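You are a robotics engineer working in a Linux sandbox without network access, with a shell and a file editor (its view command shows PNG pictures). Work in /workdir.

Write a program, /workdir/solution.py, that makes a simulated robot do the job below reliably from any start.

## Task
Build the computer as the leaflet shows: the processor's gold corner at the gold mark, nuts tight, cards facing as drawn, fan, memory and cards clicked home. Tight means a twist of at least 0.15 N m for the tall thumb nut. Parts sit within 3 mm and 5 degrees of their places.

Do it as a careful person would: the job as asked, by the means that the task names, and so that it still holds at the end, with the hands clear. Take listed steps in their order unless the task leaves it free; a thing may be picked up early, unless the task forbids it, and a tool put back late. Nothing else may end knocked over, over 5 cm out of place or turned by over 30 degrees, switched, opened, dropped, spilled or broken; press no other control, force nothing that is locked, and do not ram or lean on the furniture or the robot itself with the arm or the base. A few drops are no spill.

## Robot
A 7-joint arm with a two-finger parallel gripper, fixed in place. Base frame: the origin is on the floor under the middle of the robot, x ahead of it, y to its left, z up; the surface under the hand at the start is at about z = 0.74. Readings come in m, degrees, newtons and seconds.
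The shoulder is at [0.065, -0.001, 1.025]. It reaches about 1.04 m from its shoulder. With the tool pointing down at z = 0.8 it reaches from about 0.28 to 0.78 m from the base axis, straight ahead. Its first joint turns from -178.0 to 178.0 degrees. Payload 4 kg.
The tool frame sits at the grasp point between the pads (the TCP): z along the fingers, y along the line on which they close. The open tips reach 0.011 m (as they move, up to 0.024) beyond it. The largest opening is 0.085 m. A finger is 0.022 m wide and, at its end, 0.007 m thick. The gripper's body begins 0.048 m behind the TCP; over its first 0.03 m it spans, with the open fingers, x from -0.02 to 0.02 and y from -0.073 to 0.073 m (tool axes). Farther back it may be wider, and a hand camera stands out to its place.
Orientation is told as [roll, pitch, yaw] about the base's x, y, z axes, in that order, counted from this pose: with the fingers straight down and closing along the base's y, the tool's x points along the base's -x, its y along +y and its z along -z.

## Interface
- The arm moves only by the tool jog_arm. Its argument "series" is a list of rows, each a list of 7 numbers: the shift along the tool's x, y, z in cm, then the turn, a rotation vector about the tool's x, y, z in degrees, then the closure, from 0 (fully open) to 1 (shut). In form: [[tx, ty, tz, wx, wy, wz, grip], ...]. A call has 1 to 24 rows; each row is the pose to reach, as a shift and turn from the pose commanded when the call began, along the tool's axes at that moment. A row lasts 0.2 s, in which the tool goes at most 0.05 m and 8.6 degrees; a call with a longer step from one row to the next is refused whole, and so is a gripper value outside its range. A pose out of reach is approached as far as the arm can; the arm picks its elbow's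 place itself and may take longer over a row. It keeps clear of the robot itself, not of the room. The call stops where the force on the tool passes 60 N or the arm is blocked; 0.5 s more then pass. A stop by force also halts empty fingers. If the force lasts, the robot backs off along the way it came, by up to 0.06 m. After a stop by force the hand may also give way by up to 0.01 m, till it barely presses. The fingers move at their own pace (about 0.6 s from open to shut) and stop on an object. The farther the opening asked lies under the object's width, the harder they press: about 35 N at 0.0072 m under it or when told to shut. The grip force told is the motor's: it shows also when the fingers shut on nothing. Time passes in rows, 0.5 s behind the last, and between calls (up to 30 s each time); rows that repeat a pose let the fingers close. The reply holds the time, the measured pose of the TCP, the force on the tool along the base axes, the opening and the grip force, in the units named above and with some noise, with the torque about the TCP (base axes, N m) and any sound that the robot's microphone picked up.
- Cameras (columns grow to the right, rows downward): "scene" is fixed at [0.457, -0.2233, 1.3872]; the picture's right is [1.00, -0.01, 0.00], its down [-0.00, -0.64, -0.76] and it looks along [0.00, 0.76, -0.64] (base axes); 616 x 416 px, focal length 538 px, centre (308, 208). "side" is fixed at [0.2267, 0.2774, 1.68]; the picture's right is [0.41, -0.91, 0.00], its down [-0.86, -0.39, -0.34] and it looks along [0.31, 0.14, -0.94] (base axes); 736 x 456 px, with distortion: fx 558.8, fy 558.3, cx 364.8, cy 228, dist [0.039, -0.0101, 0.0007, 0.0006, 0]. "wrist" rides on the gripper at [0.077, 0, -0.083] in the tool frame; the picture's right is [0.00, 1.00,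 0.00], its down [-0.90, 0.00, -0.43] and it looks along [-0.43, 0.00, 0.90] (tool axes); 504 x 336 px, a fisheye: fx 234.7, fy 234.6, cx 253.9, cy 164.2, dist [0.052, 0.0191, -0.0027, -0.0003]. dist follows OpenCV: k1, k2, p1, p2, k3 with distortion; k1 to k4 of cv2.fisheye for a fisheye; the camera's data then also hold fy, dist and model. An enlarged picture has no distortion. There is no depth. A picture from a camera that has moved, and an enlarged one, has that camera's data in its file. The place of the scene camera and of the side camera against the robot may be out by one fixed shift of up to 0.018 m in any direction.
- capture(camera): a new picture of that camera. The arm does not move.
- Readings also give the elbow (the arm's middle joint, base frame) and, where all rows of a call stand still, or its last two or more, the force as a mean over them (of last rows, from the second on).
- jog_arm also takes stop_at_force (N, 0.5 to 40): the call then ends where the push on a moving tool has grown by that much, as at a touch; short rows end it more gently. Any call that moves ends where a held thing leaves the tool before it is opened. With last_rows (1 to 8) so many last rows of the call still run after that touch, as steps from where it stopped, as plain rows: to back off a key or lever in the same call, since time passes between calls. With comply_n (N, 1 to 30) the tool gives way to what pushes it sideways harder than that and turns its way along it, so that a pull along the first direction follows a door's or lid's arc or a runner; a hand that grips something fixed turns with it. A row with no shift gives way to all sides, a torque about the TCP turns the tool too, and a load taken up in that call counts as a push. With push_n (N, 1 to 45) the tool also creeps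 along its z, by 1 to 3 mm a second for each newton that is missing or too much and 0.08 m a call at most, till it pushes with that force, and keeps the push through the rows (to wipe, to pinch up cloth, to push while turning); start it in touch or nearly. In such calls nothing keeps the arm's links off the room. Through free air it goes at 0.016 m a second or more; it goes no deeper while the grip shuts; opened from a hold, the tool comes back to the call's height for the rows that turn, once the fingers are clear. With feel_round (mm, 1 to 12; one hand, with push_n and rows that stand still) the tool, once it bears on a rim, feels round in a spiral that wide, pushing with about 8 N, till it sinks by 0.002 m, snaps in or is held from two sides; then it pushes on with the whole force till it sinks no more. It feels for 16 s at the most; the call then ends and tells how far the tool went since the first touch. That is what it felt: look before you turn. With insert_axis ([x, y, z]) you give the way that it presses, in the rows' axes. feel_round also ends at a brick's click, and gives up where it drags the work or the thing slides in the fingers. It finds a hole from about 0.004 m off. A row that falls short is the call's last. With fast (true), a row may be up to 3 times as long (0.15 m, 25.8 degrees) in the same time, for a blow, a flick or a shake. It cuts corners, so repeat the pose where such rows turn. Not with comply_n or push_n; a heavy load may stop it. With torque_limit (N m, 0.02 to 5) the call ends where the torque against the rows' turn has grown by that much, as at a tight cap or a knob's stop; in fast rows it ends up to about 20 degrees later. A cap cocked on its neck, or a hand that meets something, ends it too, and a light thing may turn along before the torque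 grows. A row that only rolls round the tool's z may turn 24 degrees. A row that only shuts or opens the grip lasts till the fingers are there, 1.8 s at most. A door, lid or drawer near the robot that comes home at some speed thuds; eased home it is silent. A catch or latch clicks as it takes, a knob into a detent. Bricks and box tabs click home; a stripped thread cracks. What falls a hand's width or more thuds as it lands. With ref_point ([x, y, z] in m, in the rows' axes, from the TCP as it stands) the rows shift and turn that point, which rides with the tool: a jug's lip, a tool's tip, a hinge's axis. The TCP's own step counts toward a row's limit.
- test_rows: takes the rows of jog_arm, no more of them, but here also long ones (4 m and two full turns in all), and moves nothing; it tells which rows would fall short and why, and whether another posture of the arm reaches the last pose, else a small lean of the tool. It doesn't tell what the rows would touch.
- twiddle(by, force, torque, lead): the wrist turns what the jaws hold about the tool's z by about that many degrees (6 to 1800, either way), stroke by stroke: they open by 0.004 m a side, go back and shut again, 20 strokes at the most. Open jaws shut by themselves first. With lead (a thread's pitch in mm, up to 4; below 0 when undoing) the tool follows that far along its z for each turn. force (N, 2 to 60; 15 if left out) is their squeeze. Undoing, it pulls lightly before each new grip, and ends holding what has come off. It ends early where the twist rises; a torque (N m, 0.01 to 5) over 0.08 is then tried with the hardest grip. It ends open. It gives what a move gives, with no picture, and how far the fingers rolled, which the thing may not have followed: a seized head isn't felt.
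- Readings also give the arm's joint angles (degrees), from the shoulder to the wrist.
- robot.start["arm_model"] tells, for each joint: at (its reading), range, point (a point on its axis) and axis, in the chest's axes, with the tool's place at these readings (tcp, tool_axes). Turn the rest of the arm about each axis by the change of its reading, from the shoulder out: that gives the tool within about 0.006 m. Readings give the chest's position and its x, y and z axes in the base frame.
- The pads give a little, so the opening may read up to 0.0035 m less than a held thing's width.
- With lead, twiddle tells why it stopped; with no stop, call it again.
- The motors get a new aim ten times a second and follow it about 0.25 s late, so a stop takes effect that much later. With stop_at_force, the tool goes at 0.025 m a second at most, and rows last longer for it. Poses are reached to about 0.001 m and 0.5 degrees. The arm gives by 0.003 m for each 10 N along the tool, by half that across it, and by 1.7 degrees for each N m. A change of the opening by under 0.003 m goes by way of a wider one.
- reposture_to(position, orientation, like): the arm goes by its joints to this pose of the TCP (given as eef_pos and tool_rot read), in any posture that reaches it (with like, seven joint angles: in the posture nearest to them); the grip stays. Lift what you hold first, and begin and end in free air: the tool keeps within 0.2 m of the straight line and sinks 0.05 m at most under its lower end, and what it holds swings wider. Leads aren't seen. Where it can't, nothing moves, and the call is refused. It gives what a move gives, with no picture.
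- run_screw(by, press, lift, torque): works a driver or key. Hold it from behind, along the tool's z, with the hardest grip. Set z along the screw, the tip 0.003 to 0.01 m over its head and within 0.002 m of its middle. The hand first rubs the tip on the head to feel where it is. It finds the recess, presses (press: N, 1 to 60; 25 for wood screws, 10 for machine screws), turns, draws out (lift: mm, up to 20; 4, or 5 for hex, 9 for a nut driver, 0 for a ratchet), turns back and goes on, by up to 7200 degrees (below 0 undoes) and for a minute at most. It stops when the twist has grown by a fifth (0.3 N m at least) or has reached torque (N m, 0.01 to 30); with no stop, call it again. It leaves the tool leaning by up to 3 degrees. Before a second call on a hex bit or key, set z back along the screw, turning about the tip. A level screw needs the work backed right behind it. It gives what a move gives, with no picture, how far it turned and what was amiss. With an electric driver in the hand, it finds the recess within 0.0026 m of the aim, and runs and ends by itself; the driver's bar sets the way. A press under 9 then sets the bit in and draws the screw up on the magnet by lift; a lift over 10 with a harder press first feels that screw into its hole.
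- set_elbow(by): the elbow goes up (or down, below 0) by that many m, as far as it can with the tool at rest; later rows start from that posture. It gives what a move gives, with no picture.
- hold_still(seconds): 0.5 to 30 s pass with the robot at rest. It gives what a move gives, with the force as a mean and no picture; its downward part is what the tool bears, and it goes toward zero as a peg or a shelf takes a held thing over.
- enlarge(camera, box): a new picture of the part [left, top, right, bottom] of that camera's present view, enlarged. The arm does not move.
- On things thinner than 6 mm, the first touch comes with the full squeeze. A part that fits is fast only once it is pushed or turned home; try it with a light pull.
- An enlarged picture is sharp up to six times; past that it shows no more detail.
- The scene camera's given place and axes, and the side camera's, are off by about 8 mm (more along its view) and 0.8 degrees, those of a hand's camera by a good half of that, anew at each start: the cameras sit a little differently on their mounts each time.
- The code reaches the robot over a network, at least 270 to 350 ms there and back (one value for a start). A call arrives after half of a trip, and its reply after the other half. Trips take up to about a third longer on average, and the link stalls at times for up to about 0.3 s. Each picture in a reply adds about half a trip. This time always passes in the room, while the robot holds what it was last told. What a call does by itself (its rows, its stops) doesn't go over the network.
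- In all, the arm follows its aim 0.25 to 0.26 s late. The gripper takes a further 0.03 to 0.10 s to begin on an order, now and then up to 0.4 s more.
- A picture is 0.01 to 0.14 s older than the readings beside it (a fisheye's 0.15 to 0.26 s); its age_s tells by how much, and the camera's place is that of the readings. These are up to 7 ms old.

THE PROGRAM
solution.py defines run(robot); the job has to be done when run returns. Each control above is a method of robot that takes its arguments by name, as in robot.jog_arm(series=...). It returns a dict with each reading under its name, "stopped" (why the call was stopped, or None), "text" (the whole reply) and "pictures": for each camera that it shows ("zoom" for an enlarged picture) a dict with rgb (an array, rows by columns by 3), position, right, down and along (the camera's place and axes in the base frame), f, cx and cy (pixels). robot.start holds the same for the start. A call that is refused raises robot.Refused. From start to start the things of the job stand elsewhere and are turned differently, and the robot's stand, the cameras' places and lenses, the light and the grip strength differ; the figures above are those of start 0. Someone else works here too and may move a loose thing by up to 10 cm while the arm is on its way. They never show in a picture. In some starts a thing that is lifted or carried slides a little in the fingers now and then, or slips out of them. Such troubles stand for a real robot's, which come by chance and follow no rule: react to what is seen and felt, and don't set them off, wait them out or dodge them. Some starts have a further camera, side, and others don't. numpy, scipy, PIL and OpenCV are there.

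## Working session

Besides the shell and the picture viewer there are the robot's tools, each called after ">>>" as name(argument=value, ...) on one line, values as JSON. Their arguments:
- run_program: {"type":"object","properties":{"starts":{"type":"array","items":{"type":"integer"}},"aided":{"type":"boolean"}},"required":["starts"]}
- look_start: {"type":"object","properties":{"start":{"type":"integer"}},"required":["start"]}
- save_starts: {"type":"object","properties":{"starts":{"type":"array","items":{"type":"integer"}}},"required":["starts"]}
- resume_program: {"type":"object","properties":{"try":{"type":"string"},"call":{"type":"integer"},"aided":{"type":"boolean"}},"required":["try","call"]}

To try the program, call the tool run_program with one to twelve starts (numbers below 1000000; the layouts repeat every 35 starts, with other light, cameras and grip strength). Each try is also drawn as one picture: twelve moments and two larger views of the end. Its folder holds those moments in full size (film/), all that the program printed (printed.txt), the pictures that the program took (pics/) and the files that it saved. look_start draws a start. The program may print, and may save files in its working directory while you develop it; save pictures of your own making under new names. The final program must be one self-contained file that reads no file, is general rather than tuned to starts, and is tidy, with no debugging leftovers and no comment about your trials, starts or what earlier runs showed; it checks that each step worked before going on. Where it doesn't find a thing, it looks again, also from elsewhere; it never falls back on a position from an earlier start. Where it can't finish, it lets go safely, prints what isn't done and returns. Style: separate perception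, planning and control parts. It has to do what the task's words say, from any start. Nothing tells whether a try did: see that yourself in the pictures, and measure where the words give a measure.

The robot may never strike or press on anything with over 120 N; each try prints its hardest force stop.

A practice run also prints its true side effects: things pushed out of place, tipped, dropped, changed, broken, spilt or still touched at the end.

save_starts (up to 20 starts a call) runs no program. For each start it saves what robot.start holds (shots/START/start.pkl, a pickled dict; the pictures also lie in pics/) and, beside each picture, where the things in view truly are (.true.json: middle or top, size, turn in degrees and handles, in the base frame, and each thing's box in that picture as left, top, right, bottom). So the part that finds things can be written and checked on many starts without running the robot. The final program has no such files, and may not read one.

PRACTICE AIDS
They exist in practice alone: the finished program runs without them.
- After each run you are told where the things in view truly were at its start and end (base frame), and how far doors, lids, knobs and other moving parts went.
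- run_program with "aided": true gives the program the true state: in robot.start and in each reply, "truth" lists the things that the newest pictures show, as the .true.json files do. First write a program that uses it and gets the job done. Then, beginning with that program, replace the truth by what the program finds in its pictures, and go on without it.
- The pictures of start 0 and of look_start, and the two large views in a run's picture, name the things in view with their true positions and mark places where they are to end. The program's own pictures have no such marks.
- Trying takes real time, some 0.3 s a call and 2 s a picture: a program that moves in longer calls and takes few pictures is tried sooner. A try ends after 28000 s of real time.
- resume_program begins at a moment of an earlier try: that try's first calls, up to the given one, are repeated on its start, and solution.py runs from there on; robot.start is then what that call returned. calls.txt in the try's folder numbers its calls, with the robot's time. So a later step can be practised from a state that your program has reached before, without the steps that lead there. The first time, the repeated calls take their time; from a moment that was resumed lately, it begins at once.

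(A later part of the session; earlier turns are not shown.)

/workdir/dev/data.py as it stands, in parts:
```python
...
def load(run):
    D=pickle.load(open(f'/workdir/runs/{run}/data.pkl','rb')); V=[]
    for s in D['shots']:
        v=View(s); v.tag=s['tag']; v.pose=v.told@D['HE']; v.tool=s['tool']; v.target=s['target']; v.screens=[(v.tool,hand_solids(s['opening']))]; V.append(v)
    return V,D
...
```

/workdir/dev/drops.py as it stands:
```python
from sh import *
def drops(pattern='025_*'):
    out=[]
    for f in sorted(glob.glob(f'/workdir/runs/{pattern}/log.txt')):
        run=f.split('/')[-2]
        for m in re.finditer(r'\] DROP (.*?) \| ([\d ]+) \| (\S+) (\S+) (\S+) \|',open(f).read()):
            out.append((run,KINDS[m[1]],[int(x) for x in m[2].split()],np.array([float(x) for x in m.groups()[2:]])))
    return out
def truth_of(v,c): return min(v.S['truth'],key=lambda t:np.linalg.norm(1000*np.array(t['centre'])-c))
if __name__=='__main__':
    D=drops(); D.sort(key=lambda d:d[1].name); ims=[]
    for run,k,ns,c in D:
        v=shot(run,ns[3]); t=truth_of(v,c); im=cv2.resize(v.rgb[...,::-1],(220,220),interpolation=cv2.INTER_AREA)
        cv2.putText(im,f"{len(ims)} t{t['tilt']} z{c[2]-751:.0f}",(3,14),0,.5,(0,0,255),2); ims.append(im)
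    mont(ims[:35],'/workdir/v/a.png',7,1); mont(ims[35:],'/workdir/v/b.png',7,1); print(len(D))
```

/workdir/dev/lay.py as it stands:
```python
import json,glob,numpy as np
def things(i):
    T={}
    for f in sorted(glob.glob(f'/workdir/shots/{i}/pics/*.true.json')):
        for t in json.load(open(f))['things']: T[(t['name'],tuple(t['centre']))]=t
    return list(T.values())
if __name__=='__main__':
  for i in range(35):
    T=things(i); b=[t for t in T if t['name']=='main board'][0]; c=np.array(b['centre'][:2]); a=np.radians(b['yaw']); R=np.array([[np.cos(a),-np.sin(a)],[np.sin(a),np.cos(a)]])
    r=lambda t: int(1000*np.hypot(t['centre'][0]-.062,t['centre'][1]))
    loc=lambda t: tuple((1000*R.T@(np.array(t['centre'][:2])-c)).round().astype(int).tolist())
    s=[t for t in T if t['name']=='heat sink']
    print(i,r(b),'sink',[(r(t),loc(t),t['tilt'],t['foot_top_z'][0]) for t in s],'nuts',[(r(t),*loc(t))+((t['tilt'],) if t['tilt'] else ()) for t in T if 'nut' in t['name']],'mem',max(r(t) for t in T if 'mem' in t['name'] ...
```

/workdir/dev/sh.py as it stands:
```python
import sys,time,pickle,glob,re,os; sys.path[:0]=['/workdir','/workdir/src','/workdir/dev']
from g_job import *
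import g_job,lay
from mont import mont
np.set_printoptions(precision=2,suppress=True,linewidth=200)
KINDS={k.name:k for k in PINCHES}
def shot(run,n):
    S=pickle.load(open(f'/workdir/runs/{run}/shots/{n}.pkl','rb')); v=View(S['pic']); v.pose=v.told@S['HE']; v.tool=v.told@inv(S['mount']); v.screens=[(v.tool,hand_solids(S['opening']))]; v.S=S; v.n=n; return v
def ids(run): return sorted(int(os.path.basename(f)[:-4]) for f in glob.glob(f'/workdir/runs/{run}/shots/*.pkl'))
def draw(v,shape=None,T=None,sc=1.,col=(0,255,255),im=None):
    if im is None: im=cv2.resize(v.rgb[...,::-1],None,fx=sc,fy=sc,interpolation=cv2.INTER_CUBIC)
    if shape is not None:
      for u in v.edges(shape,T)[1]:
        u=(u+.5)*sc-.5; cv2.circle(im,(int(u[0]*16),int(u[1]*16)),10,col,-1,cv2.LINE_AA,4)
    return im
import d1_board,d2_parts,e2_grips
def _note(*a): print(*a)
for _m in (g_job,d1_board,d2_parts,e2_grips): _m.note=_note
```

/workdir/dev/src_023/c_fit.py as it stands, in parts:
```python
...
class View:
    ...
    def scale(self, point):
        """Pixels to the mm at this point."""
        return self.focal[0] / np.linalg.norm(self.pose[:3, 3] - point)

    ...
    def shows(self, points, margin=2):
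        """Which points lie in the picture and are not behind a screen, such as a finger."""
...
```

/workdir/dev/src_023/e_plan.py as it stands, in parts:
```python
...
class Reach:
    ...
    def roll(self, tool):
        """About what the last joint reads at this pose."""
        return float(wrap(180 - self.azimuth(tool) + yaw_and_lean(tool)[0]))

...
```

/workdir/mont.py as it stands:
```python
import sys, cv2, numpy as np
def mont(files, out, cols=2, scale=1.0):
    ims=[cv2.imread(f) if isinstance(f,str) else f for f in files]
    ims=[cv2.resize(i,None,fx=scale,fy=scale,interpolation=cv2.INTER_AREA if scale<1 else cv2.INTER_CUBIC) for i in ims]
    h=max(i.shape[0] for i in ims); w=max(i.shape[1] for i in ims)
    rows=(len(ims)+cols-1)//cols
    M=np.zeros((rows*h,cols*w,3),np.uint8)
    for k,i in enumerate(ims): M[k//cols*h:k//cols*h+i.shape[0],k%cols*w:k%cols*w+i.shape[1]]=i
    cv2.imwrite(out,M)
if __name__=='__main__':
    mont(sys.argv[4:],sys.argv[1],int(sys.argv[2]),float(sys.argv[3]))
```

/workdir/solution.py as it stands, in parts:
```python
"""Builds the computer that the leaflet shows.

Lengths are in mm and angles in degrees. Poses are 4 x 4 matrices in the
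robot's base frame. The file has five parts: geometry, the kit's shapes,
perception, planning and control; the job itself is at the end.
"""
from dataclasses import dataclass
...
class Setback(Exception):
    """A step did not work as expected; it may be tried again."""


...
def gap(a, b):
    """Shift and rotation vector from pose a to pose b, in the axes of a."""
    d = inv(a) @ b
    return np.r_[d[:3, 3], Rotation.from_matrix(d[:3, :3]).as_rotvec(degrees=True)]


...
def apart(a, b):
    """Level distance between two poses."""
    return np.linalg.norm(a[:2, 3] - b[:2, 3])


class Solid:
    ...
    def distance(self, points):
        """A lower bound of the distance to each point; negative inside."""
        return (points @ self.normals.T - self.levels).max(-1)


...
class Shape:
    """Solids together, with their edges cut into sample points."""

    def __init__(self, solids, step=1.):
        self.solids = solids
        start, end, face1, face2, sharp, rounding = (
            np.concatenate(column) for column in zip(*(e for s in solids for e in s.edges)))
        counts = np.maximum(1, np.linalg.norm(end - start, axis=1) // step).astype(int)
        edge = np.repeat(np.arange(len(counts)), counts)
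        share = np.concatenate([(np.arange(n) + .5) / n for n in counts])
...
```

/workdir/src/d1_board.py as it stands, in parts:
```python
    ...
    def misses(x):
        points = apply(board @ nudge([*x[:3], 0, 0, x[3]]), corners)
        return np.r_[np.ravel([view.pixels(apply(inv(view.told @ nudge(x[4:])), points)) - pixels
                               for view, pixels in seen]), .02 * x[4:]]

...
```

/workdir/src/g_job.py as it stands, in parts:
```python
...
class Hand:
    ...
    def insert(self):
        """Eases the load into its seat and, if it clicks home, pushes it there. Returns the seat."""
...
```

View /workdir/v/a.png

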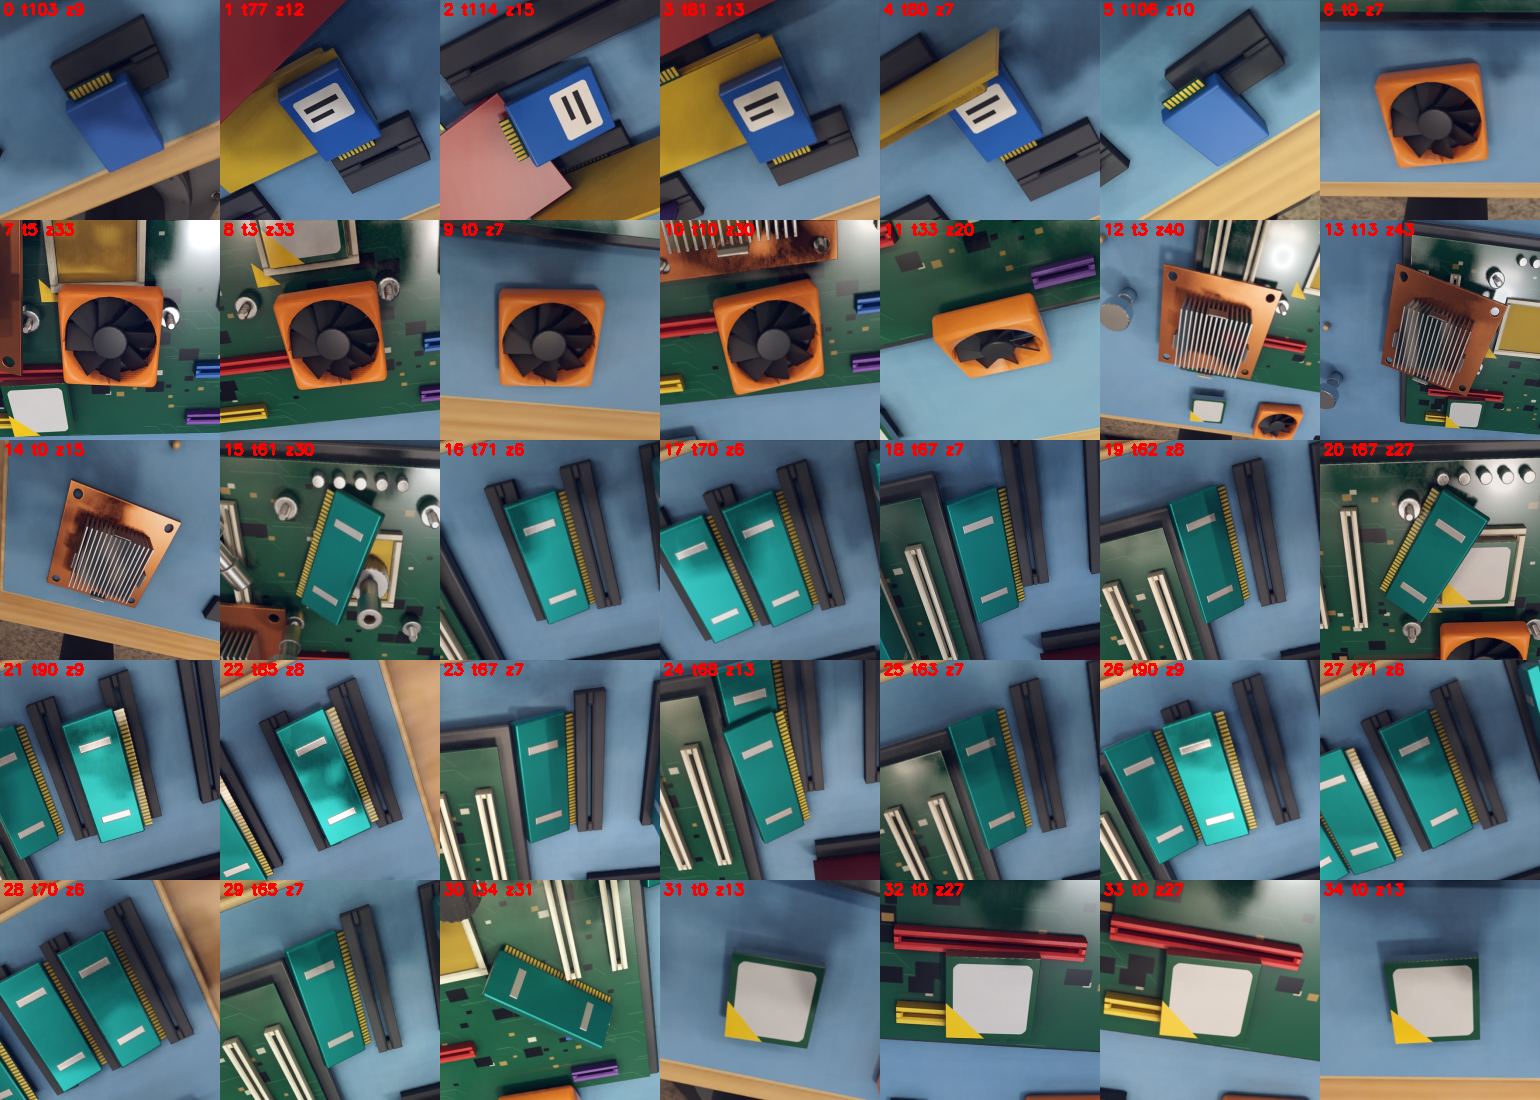

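View /workdir/v/b.png

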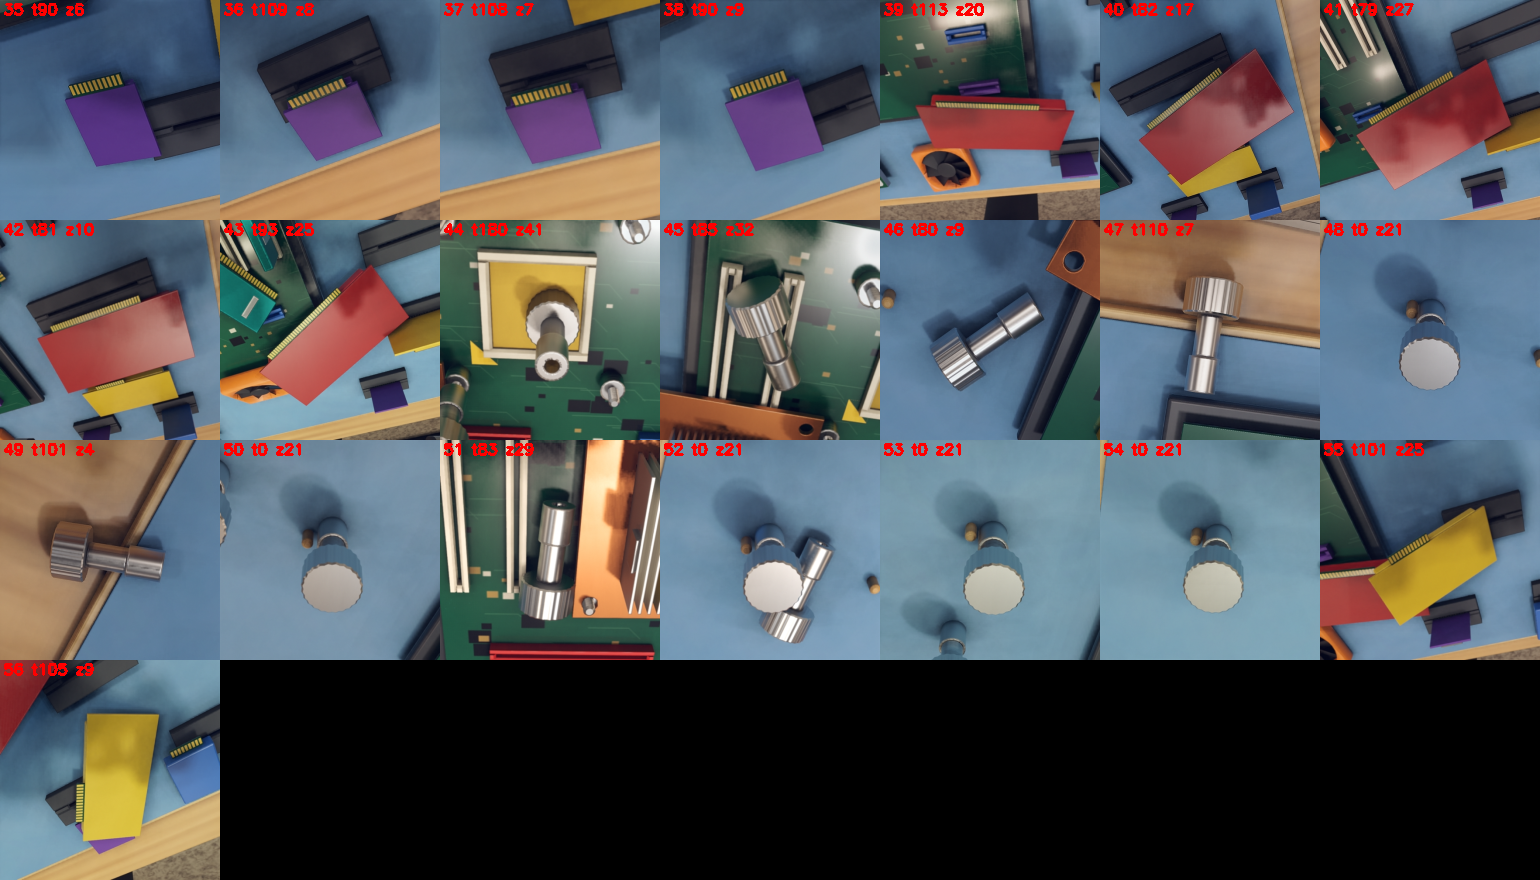

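```bash
cd /workdir; for s in 0 2 4; do grep -E "==|holder|slot |press|pull| y | x " runs/025_start$s/log.txt | cut -d' ' -f3- | sed -E 's/\(([-0-9.]+) ([-0-9.]+): /(\1,\2:/g' | cut -c1-230; done 2>/dev/null | head -64
```

```text
== memory module
holder y (0.2,-0.1:0.3) (0.3,0.0:0.3) (-0.3,1.1:4.3) (-0.6,2.3:5.1) (-0.4,2.9:4.9) (-0.3,2.0:5.0) (0.4,-0.2:2.4) (0.0,-0.9:3.9) (0.1,-2.0:4.9) (0.6,-0.6:2.4) (0.7,-2.1:5.1)
holder x (0.4,-0.6:0.1) (2.4,-0.2:5.1) (3.0,-0.3:5.0) (4.3,0.2:5.0) (-0.5,-1.0:3.2) (-3.1,0.8:4.8) (-2.6,0.4:4.8) (-4.5,-0.2:4.7)
slot y (0.2,-0.3:4.4) (0.8,-0.4:5.1) (-1.0,-0.0:6.4) (1.0,1.3:4.1) (0.8,0.1:4.0) (0.3,3.9:4.7) (0.4,-0.3:4.8) (-1.2,-0.4:4.8) (0.2,-0.5:5.2) (0.6,-2.5:5.0) (0.2,-0.5:5.1)
slot x (1.6,-0.3:5.0) (1.0,-0.5:4.8) (3.0,0.7:4.7) (4.4,-1.6:4.8) (-1.5,0.6:4.0) (-1.8,-0.2:4.9) (-3.8,0.1:4.6) (-2.2,-0.5:4.0)
press 2 [ 2.4  2.6  4.4  0.2 -0.4  0.1] [-4.1 -2.8 22.7] None
pull 0.40 [-0.6 -1.6  1.4] stopped
press 1.50 [ 0.6 -0.1  2.3 -0.1 -0.9 -0. ] [-5.7 -9.1 23.3] None
pull -0.20 [-5.4 -9.5 18.6] None
press 1 [ 0.6  0.1  0.3 -0.2 -0.1  0.1] [ -3.5 -10.7  26.8] None
pull -0.10 [-3.4 -9.1 23.5] None
press 0.50 [ 0.9 -0.1 -1.4  0.   0.4 -0. ] [ 0.3 -6.7 28.5] None
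pull 0.10 [2.  0.3 0.4] stopped
press 0 [ 0.8  0.5  1.8  0.2 -0.6  0.2] [-6.4 -5.3 16.8] pop
pull 0.00 [-4.4 -4.1 11.8] None
== purple radio card
holder y (-0.3,-0.3:-0.3) (0.4,0.3:2.9) (-0.2,1.5:4.1) (0.3,2.0:4.3) (-0.2,1.8:4.4) (-1.0,2.0:4.4) (-0.1,-0.2:1.5) (-0.1,-1.4:3.9) (0.1,-1.4:4.0) (0.1,-0.9:2.5) (0.5,-2.6:4.6)
holder x (0.4,-0.1:-0.5) (1.9,0.9:3.8) (2.8,0.1:4.4) (4.5,-0.4:4.5) (-0.2,-0.5:1.2) (-2.5,-0.5:4.4) (-2.3,-0.2:4.4) (-4.8,0.4:4.7)
slot y (0.2,0.6:3.9) (0.7,0.8:3.6) (-0.2,0.6:3.7) (0.1,1.2:5.7) (-0.1,0.9:3.5) (-0.6,3.6:3.8) (0.4,0.2:3.3) (1.3,-0.8:3.6) (-0.1,-1.6:4.0) (0.5,-2.8:4.0) (0.2,0.3:4.0)
slot x (1.1,-0.3:3.2) (1.8,0.7:3.6) (3.5,-0.3:4.2) (5.3,-0.1:4.1) (-1.8,0.2:3.3) (-1.4,0.1:4.1) (-4.7,0.2:4.1) (-3.5,-0.3:4.0)
press 2 [ 0.3  5.  -1.2  0.4  0.   0.1] [-0.5  0.2  0.9] None
pull 3.00 [ 1.   0.4 -0.2] None
press 1.50 [-0.2  0.8 -1.5 -0.2  0.   0.1] [-5.8 -6.6 20.9] snap
pull 0.10 [-1.3 -2.7  3.3] stopped
== red graphics card
holder y (0.1,0.2:0.0) (1.0,0.6:-0.0) (0.1,0.3:0.1) (0.2,1.9:4.9) (-0.3,2.0:4.8) (0.0,3.4:5.1) (0.2,-0.7:0.6) (0.3,-0.4:1.4) (1.0,-0.9:3.1) (0.4,-2.0:4.9) (0.3,-2.4:5.1)
holder x (1.0,0.7:3.4) (1.8,-0.0:4.5) (3.0,0.1:4.9) (3.9,0.3:4.9) (-1.3,-0.8:3.8) (-2.6,0.8:4.8) (-2.6,0.3:5.0) (-4.1,0.1:5.1)
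slot y (0.1,0.1:5.6) (1.1,-0.2:5.6) (0.0,0.4:5.5) (-0.2,0.4:3.6) (0.0,3.2:4.4) (0.4,0.7:5.4) (-0.7,0.3:4.1) (0.5,-0.1:4.5) (0.1,-0.7:6.5) (-0.1,-2.6:4.7) (-0.5,-2.4:4.5)
slot x (1.0,0.5:4.5) (1.9,-0.2:3.9) (2.5,-0.0:4.6) (4.3,0.4:4.8) (-1.1,0.1:4.3) (-1.3,-0.6:4.0) (-3.1,-0.3:4.5) (-4.2,0.3:4.9)
press 2 [ 0.   2.7  1.8  0.4  0.1 -0. ] [-4.2 -5.3 23.7] None
pull -0.20 [-2.  -2.7 17.5] None
press 1.50 [-0.1  3.  -2.2  0.3 -0.2 -0.1] [-2.  -1.3 23.4] None
pull 0.00 [ 0.1  0.6 17.9] None
press 1 [-0.  -0.1 -6.9 -0.   0.   0.2] [ 1.6  0.6 10.4] snap
pull 0.00 [1.7 2.3 3.9] None
== memory module
holder y (-0.7,0.2:-0.2) (0.1,-0.1:-0.2) (-0.8,0.4:2.6) (-0.1,0.9:4.3) (0.1,2.3:5.0) (0.1,2.4:4.8) (0.0,-0.4:2.5) (0.3,-0.8:3.9) (-0.2,-1.0:4.0) (-0.9,-1.4:4.3) (0.7,-2.8:5.0)
holder x (1.3,0.0:3.6) (2.3,-0.3:4.7) (2.1,-0.1:4.4) (4.2,-0.3:4.6) (-0.3,-0.0:0.0) (-3.1,-0.3:4.7) (-2.0,-0.5:4.2) (-4.0,-0.0:4.9)
slot y (0.6,0.1:5.2) (-0.1,0.1:5.4) (0.1,0.2:5.6) (-0.2,0.8:6.9) (-0.0,0.6:6.0) (-0.1,3.1:5.3) (-0.2,0.2:5.2) (0.3,-0.1:5.9) (-0.7,0.0:5.6) (0.6,-3.5:5.6) (0.7,-2.9:5.4)
slot x (0.8,0.3:5.3) (2.0,1.3:5.0) (3.6,-1.2:5.0) (4.3,0.2:5.5) (-0.5,0.4:5.4) (-1.9,-0.1:4.9) (-2.9,0.2:5.5) (-3.7,-0.5:5.2)
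press 2 [ 2.5  2.7  3.6 -0.1 -1.   0.1] [-4.1 -3.9 23.7] None
pull 0.70 [ 0.6 -0.8  1.3] stopped
press 1.50 [ 0.8  0.2 -1.  -0.  -0.3 -0. ] [-4.7 -8.2 19.9] snap
pull 0.00 [-2.6 -7.7 16.3] None
== processor
```

```bash
cd /workdir; cat exp/flat.py | head -70; python - <<'E'
import sys; sys.path.insert(0,'dev')
from drops import *
D=drops(); run,k,ns,c=D[0]
for n in ns[:2]:
    v=shot(run,n); print(v.rgb.shape,v.focal,v.centre,v.model,v.lens, v.scale(c))
print(v.S['truth'][0]); print(sorted({t['name'] for t in v.S['truth']}))
E
```

```text
def run(robot):
    robot, arm, scout, hand = begin(robot)
    scout.find_board(); bench = scout.bench; B = bench.board
    kind, face = {0: (MEMORY, 0), 1: (MEMORY, 180), 2: (BLUE, 0), 5: (BLUE, 180), 35: (YELLOW, 0), 36: (YELLOW, 180), 37: (PURPLE, 0), 40: (PURPLE, 180), 70: (RED, 0), 71: (RED, 180)}[START]
    x, y = {MEMORY: (145, 65), BLUE: (220, -151), YELLOW: (187, -88), PURPLE: (135, -152), RED: (196, -29)}[kind]
    bench.parts = [Part(kind, B @ shift(x, y, 6.5 + kind.height), kind.in_holder)]
    part = scout.find(kind)
    goal = B @ shift(-195, -95, 2) @ turn('x', 25) @ turn('z', face) @ shift(z=kind.height + 5)
    tr = bench.transfer(part, [(B @ shift(-195, -95, 7 + kind.height) @ turn('z', face), 0)])
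    hand.take(tr); hand.lift(arm.pose[2, 3] + 120); hand.travel(raised(goal @ inv(tr.held), 80)); arm.move(goal @ inv(tr.held), step=10)
    arm.grip(60); hand.load = None; hand.rise()
    part.pose = B @ shift(-195, -115, 3) @ turn('x', 90) @ shift(*-kind.shape.middle); part.shape = kind.shape; bench.parts.append(part)
    L = np.ptp(kind.shape.corners[:, 0])
    for lean, dx in ((45, 0), (60, 0), (30, 0)):
        views = scout.close_views(part)
        seen = recognise(views, kind, part.middle, [B[2, 3]], 24, 2, fallen=True); seen.pose = adjust(views, kind.shape, seen.pose, (1, 1, 1, 2, 2, 2), reaches=(4, 3, 2))[0]
        part.pose = P = seen.pose; up = np.sign(P[2, 1])
        note('flat', kind.name, seen.merit, 'front up' if up < 0 else 'back up', (inv(B) @ P)[:3, :3].round(2).tolist(), 'low', apply(inv(B) @ P, kind.shape.corners)[:, 2].min())
        if kind is RED:
            s = -np.sign(P[:3, 0] @ arm.reach.outward(part.middle)); W = 57.; c = np.array([0., 0, -28.5]); axis = np.array([0., 0, 1]); head = np.array([s, 0., 0])
        else:
            W = L; c = np.array([0., 0, -.4 * kind.height]); axis = np.array([1., 0, 0]); head = np.array([0., 0, 1])
        back = np.cos(np.radians(lean)) * np.array([0, up, 0]) + np.sin(np.radians(lean)) * head
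        opts = [P @ frame(c, np.c_[np.cross(sg * axis, -back), sg * axis, -back]) for sg in (1, -1)]
        T = max(opts, key=lambda t: t[2, 0])
        corner = apply(T, [-11, 0, tip_depth(W)]); T = shift(*(apply(P, c) - corner)) @ T
        T = raised(T, B[2, 3] - apply(T, [-11, 0, tip_depth(W)])[2])
        op = min(W + 10, WIDEST); note('roll', arm.reach.roll(T), arm.reach.allows(T), W)
        hand.travel(raised(T, 15), op)
        arm.follow([raised(T, -7)], step=.4, stop_at_force=2)
        z = lambda w: apply(arm.pose, [-11, 0, tip_depth(w)])[2] - B[2, 3]
        note('floor', z(arm.opening), arm.force)
        floor = z(arm.opening); T = raised(T, floor + .2)
        arm.move(T, step=1); arm.jog([T] * 2); note('ready', z(W) - floor)
        arm.grip(W - 4); note('gentle', arm.opening, arm.squeeze, z(W) - floor, arm.force); arm.grip(0); note('grip', arm.opening, arm.squeeze, z(W) - floor, arm.force)
        scout.look(part.middle, kind.shape.radius + 15)
        if arm.opening < W - 12:
            arm.grip(op); hand.rise(); continue
        held = inv(arm.pose) @ P; hand.load = Transfer(part, held, arm.opening, op, P); bench.parts.remove(part)
        def look(tag):
            v = scout.look(apply(arm.pose @ held, kind.shape.middle), kind.shape.radius + 15)
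            f, _, sup = adjust([v], kind.shape, v.tool @ held, (2, 2, 2, 6, 6, 6), about=v.tool @ shift(z=tip_depth(W) - 4))
            note(tag, gap(v.tool @ held, f), sup, arm.opening)
        try:
            arm.move(raised(T, 60), step=4); look('lifted')
            way = np.cross(P[:3, :3] @ head, UP); R = nudge([0, 0, 0, *(90 * unit(way))]) @ frame(axes=P[:3, :3])
            U = shift(*(part.middle - apply(R, kind.shape.middle))) @ R; U = raised(U, B[2, 3] - apply(U, kind.shape.corners)[:, 2].min())
            TU = U @ inv(held); note('upright', 180 - tilt_of(TU), arm.reach.allows(TU), lowest(TU, W) - B[2, 3])
            arm.move(raised(TU, 40), step=8); look('turned')
            if lowest(TU, W) > B[2, 3] + 2:
                arm.move(raised(TU, 6), step=5); arm.follow([raised(TU, -4)], step=.5, stop_at_force=3); note('touch', gap(U, arm.pose @ held), arm.force)
                for f in (8, 25):
                    hand.push(f, 12); note('push', f, gap(U, arm.pose @ held), arm.force); look('pushed')
                arm.move(raised(TU, 40), step=5)
            arm.move(raised(T, 40), step=8); arm.move(raised(T, 3), step=4)
        except Setback as e:
            note('SETBACK', e)
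        arm.grip(op); hand.load = None; bench.parts.append(part); hand.rise()
(504, 504, 3) [447.9 447.9] [265.7 380.2] None [] 2.1825706240276306
(504, 504, 3) [1099.1 1099.1] [215.  480.4] None [] 5.355803844761214
{'name': 'main board', 'centre': [0.434, 0.421, 0.769], 'size': [0.215, 0.19, 0.037], 'yaw': -44.0, 'tilt': 0, 'foot_top_z': [0.751, 0.788]}
['blue flash drive', 'heat sink', 'main board', 'memory module', 'orange fan', 'processor', 'purple radio card', 'red graphics card', 'tall thumb nut', 'yellow sound card']
```

```bash
cd /workdir; cp -r src dev/src_025; python dev/lay.py | cut -c1-75 | head -14; cat > src/a_geometry.py <<'E'
"""Builds the computer that the leaflet shows.

Lengths are in mm and angles in degrees. Poses are 4 x 4 matrices in the
robot's base frame. The file has five parts: geometry, the kit's shapes,
perception, planning and control; the job itself is at the end.
"""
from dataclasses import dataclass, replace
from functools import cache, cached_property
from itertools import product

import cv2
import numpy as np
from scipy.optimize import least_squares
from scipy.spatial.transform import Rotation


class Setback(Exception):
    """A step did not work as expected; it may be tried again."""


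# ---------------------------------------------------------------- geometry

UP = np.array([0., 0., 1.])
norm = np.linalg.norm


def unit(v):
    return v / (norm(v, axis=-1, keepdims=True) + 1e-12)


def wrap(angle, period=360):
    return (angle + period / 2) % period - period / 2


def frame(place=(0, 0, 0), axes=np.eye(3)):
    pose = np.zeros((*np.shape(place)[:-1], 4, 4))
    pose[..., :3, :3], pose[..., :3, 3], pose[..., 3, 3] = axes, place, 1
    return pose


def shift(x=0., y=0., z=0.):
    return frame((x, y, z))


def nudge(step):
    """The pose of a shift and a rotation vector, or the poses of many; the inverse of gap."""
    step = np.asarray(step, float)
    return frame(step[..., :3], Rotation.from_rotvec(step[..., 3:6], degrees=True).as_matrix())


def turn(axis, angle):
    return nudge(np.multiply.outer(angle, np.eye(6)[3 + 'xyz'.index(axis)]))


def inv(pose):
    return frame(-pose[:3, :3].T @ pose[:3, 3], pose[:3, :3].T)


def apply(pose, points):
    """The points as the pose places them, or as each of many poses does."""
    place = pose[:, None, :3, 3] if pose.ndim > 2 else pose[:3, 3]
    return np.asarray(points, float) @ pose[..., :3, :3].swapaxes(-1, -2) + place


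def about(pivot, motion):
    """The motion, made about this point instead of the origin."""
    return shift(*pivot) @ motion @ shift(*-np.asarray(pivot))


def gap(a, b):
    """Shift and rotation vector from pose a to pose b, in the axes of a."""
    d = inv(a) @ b
    return np.r_[d[:3, 3], Rotation.from_matrix(d[:3, :3]).as_rotvec(degrees=True)]


def raised(pose, height):
    return shift(z=height) @ pose


def yaw_of(pose):
    return np.degrees(np.arctan2(pose[1, 0], pose[0, 0]))


def tilt_of(pose):
    return np.degrees(np.arccos(np.clip(pose[2, 2], -1, 1)))


def lattice(low, high, step):
    """Points that fill the box between two corners, at most a step apart."""
    axes = [np.linspace(a, b, int(np.ceil((b - a) / step)) + 1) for a, b in zip(low, high)]
    return np.stack(np.meshgrid(*axes), -1).reshape(-1, len(axes))


class Solid:
    """A convex prism along z, with the edges and the paint that a camera can make out.

    edges names them: t(op), b(ottom), s(ides). The sides of a smooth solid show only
    as its outline; rounding is the radius of the edges. A flat one is a mere marking.
    """

    def __init__(self, outline, z0, z1, paint=None, edges='tbs', smooth=False, rounding=0., flat=False):
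        here = np.array(outline, float)
        count, there = len(here), np.roll(here, -1, 0)
        way = unit(there - here)
        side, up = np.c_[way[:, 1], -way[:, 0], np.zeros(count)], np.tile(UP, (count, 1))
        low, high = np.c_[here, np.full(count, z0)], np.c_[here, np.full(count, z1)]
        kinds = {'t': (high, np.roll(high, -1, 0), up, side, True),
                 'b': (low, np.roll(low, -1, 0), -up, side, True),
                 's': (low, high, side, np.roll(side, 1, 0), not smooth)}
        self.edges = [(*kinds[k][:4], np.full(count, kinds[k][4]), np.full(count, rounding * kinds[k][4]))
                      for k in edges]
        self.normals = np.r_[side, [UP, -UP]]
        self.levels = np.r_[(side * low).sum(1), z1, -z0]
        self.corners, self.paint, self.flat = np.r_[low, high], paint, flat

    def entry(self, eyes, rays, grown=0.):
        """After how many of its lengths each ray enters the solid; infinite if it misses."""
        room = self.levels + grown - eyes @ self.normals.T
        rate = rays @ self.normals.T
        reach = room / np.where(rate == 0, 1e-12, rate)
        enter, leave = np.where(rate < 0, reach, 0).max(-1), np.where(rate >= 0, reach, np.inf).min(-1)
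        return np.where(enter < leave, enter, np.inf)

    def distance(self, points):
        """A lower bound of the distance to each point; negative inside."""
        return (points @ self.normals.T - self.levels).max(-1)

    @cached_property
    def skin(self):
        """Points all over the solid's bounding box."""
        low, high = self.corners.min(0), self.corners.max(0)
        points = lattice(low, high, max(3, (high - low).max() / 20))
        return points[((points == low) | (points == high)).any(1)]


def box(x0, x1, y0, y1, z0, z1, paint=None, **options):
    x0, x1, y0, y1 = *sorted((x0, x1)), *sorted((y0, y1))
    return Solid([(x0, y0), (x1, y0), (x1, y1), (x0, y1)], z0, z1, paint, **options)


def slab(x, y, length, width, z0, z1, paint=None, **options):
    return box(x - length / 2, x + length / 2, y - width / 2, y + width / 2, z0, z1, paint, **options)


def cylinder(x, y, radius, z0, z1, paint=None, facets=32, **options):
    a = np.arange(facets) * 2 * np.pi / facets
    return Solid(np.c_[x + radius * np.cos(a), y + radius * np.sin(a)], z0, z1, paint, smooth=True, **options)


def ring(x, y, radius, z, facets=24):
    return cylinder(x, y, radius, z - .1, z, facets=facets, edges='t', flat=True)


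class Shape:
    """Solids together, with their edges cut into sample points."""

    def __init__(self, solids, step=1.):
        self.solids, self.step = solids, step
        self.bodies = [solid for solid in solids if not solid.flat]
        self.corners = np.concatenate([solid.corners for solid in self.bodies])
        self.size = np.ptp(self.corners, axis=0)
        self.middle = self.corners.min(0) + self.size / 2
        self.radius = norm(self.corners - self.middle, axis=1).max()

    @cached_property
    def skin(self):
        return np.concatenate([solid.skin for solid in self.bodies])

    @cached_property
    def edges(self):
        """For each edge point: its place and direction, its two faces, whether it is sharp, and its rounding."""
        start, end, *rest = (np.concatenate(column) for column in zip(*(e for s in self.solids for e in s.edges)))
        counts = np.maximum(1, norm(end - start, axis=1) // self.step).astype(int)
        edge = np.repeat(np.arange(len(counts)), counts)
        share = np.concatenate([(np.arange(n) + .5) / n for n in counts])
        return start[edge] + (end - start)[edge] * share[:, None], unit(end - start)[edge], *(r[edge] for r in rest)

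    def seen_from(self, eye):
        """The edge points that show from there, their directions, and how much each counts."""
        points, ways, face1, face2, sharp, rounding = self.edges
        sight = eye - points
        front1, front2 = (face1 * sight).sum(1) > 0, (face2 * sight).sum(1) > 0
        shown = (front1 != front2) | (front1 & front2 & sharp)
        for solid in self.bodies:
            shown[shown] = solid.entry(eye, -sight[shown], -.05) > 1
        outline, corner = (front1 != front2)[shown], (face1 + face2)[shown]
        broadside = np.cross(ways[shown], unit(sight[shown]))
        across = unit(broadside) * np.sign((broadside * corner).sum(1))[:, None]
        bulge = np.where(outline[:, None], across, unit(corner)) - corner
        return (points[shown] + rounding[shown, None] * bulge, ways[shown],
                np.where(outline, 1, .6) * norm(broadside, axis=1))


@dataclass(eq=False)
class Thing:
    """A shape somewhere."""
    shape: Shape
    pose: np.ndarray

    @property
    def middle(self):
        return apply(self.pose, self.shape.middle)
E
python - <<'E'
import sys; sys.path.insert(0,'/workdir/dev')
import pickle,cv2,numpy as np
sys.path.insert(0,'/workdir')
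from mont import mont
def im(run,n): return pickle.load(open(f'/workdir/runs/{run}/shots/{n}.pkl','rb'))['pic']['rgb'][...,::-1].copy()
import glob,os
ns=sorted(int(os.path.basename(f)[:-4]) for f in glob.glob('/workdir/runs/023_start114/shots/*.pkl'))
print(ns[:50])
mont([im('023_start114',n) for n in [ns[3],ns[7],ns[8],ns[9],ns[10],ns[11]]],'/workdir/v/a.png',3,1)
E
```

```text
0 625 sink [(769, (-291, 95), 10, 0.74)] nuts [(647, -197, -3), (602, -175,
1 539 sink [(515, (-315, -87), 7, 0.74)] nuts [(550, -209, -6), (492, -139,
2 586 sink [(687, (-334, 21), 6, 0.74)] nuts [(585, -235, -45), (565, -175,
3 532 sink [(459, (-198, -136), 0, 0.751)] nuts [(609, -377, -84, 80), (549
4 587 sink [(510, (-200, -135), 0, 0.751)] nuts [(612, -272, -59), (616, -1
5 592 sink [(673, (-318, -49), 7, 0.74)] nuts [(673, -212, 17), (606, -135,
6 589 sink [(471, (-200, -135), 0, 0.751)] nuts [(606, -274, -18), (552, -1
7 629 sink [(562, (-200, -135), 0, 0.751)] nuts [(683, -277, -40), (651, -2
8 589 sink [(471, (-200, -135), 0, 0.751)] nuts [(568, -235, -45), (633, -1
9 539 sink [(517, (-310, -83), 9, 0.74)] nuts [(520, -235, -45), (504, -175
10 519 sink [(417, (-201, -135), 0, 0.751)] nuts [(513, -235, -46), (493, -
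11 548 sink [(410, (-199, -136), 0, 0.751)] nuts [(562, -335, -21, 180), (5
12 536 sink [(443, (-200, -135), 0, 0.751)] nuts [(529, -218, -48), (517, -
13 561 sink [(482, (-201, -134), 0, 0.751)] nuts [(610, -273, -29), (562, -
[4, 6, 8, 10, 12, 14, 16, 18, 20, 22, 24, 26, 28, 30, 32, 36, 39, 44, 46, 53, 55, 57, 59, 63, 66, 71, 73, 81, 83, 85, 87, 90, 93, 98, 100, 112, 114, 116, 118, 121, 124, 129, 131, 143, 145, 147, 149, 152, 155, 160]
```

View /workdir/v/a.png

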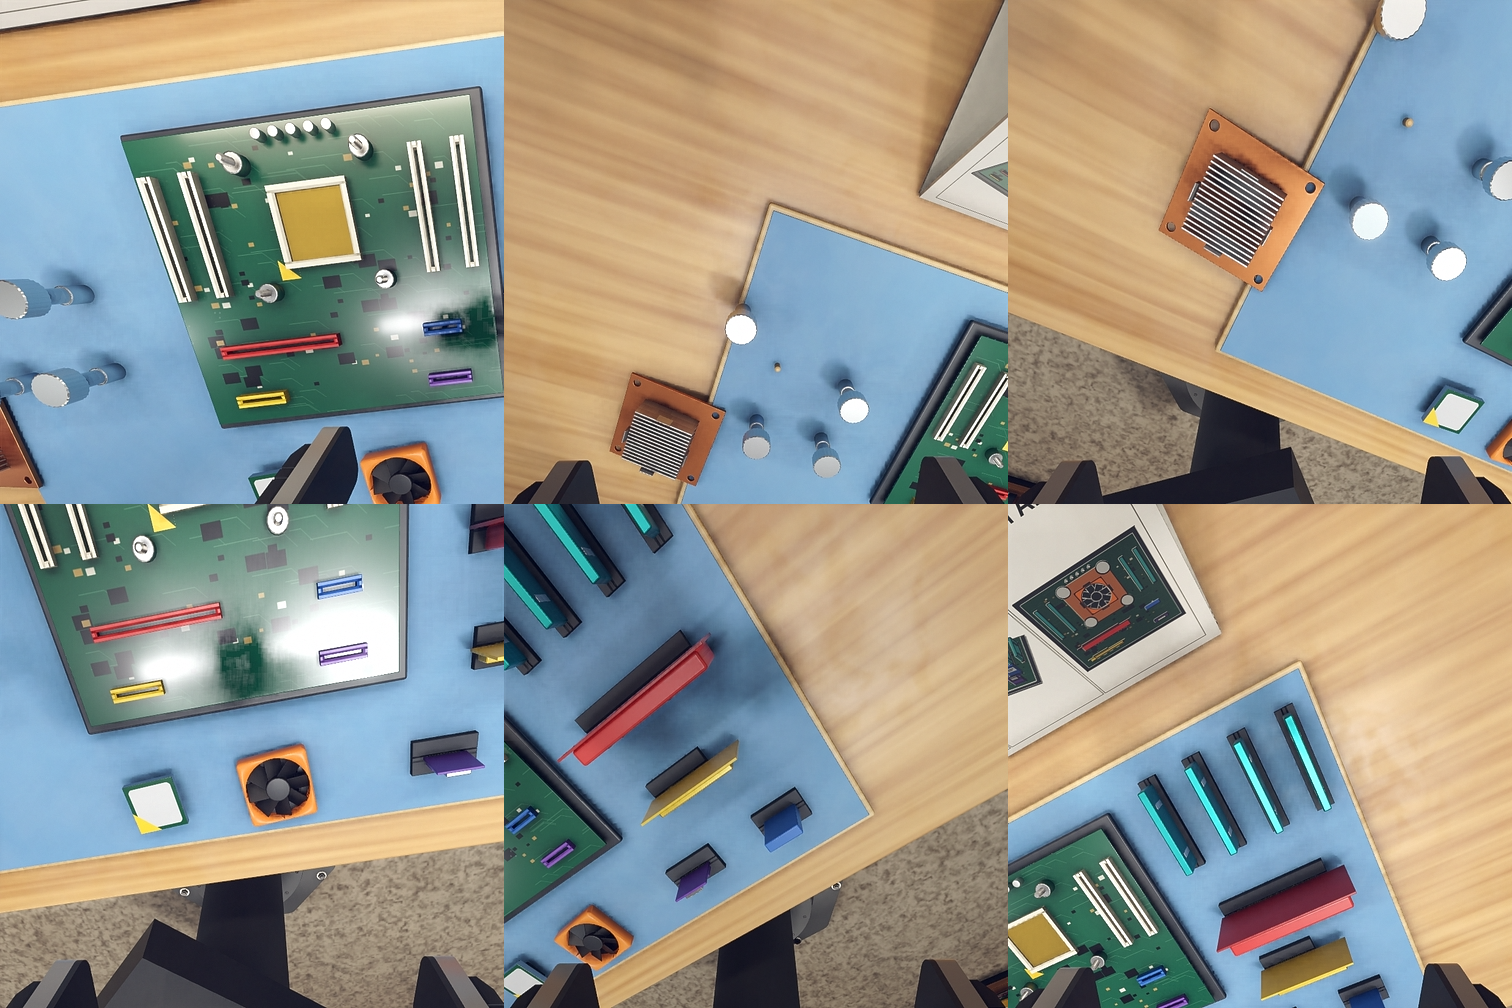

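```bash
cd /workdir; python - <<'E'
s=open('src/d2_parts.py').read()
s=s.replace('''    if kind.stand:
        floors = floors + (kind.stand.corners[:, 2].min() + kind.height) * -(floors == 0) * (upright or (tilts == 0))
''','''    floors = floors + kind.perch * (upright or RANDOM.random(count) < .5) * (floors == 0)
''')
open('src/d2_parts.py','w').write(s)
s=open('src/b_kit.py').read()
s=s.replace('''    @property
    def foot(self):''','''    @property
    def perch(self):
        """How high its stand keeps it over the mat."""
        return -self.stand.corners[:, 2].min() - self.height if self.stand else 0.

    @property
    def foot(self):''')
open('src/b_kit.py','w').write(s)
E
time python dev/t30.py 0 2 7 12 16 20 32 35 40 44 45 48 52 56
```

```text
0 blue wide 0.66 d0.1 t103 | 0.68 [-0.6 -0.4 -0.1] t103/103 | 0.2 1.7 1.2
2 blue wide 0.51 d0.2 t114 | 0.56 [-0.6 -0.1  0.8] t114/114 | 0.2 1.1 1.1
7 fan wide 0.58 d0.4 t5 | 0.62 [-0.7 -0.4 -0.5] t5/5 | 0.4 1.9 0.9
12 heat wide 0.53 d0.1 t3 | 0.56 [-0.5 -0.2 -2. ] t3/3 | 0.3 1.6 0.7
16 memo wide 0.64 d0.3 t72 | 0.63 [-0.  -0.1  0.6] t72/71 | 0.2 1.2 0.7
20 memo wide 0.60 d0.4 t68 | 0.55 [-0.7  0.4  0.1] t68/67 | 0.2 0.9 0.7
32 proc wide 0.76 d0.2 t1 | 0.79 [-0.2  0.2 -0.3] t1/0 | 0.2 1.2 0.8
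35 purp wide 0.51 d0.2 t90 | 0.57 [-0.8  0.1  0.2] t90/90 | 0.2 1.3 0.8
40 red  wide 0.73 d0.1 t82 | 0.73 [-0.6  0.1  0.2] t82/82 | 0.2 1.4 0.8
44 thum wide 0.62 d0.2 t180 | 0.72 [ 0.1 -0.2  1. ] t180/180 | 0.3 1.3 0.6
45 thum wide 0.59 d80.6 t180 | 0.52 [-0.8 -1.1 -0. ] t85/85 | 0.2 1.1 0.5
48 thum wide 0.73 d0.2 t0 | 0.82 [-0.3  0.3  0.1] t0/0 | 0.1 0.6 0.5
52 thum wide 0.52 d0.1 t0 | 0.68 [ 0.1  0.5 -0. ] t0/0 | 0.1 0.6 0.5
56 yell wide 0.74 d0.2 t105 | 0.77 [ 0.1 -0.3  0.8] t105/105 | 0.1 1.2 0.7
real	0m17.058s
user	0m29.873s
sys	0m0.923s
```

```bash
cd /workdir; time python dev/t30.py | cut -d'|' -f1,2 | paste - - | column -t -s$'\t'
```

```text
bash: column: command not found

real	1m9.658s
user	2m1.290s
sys	0m3.685s
```

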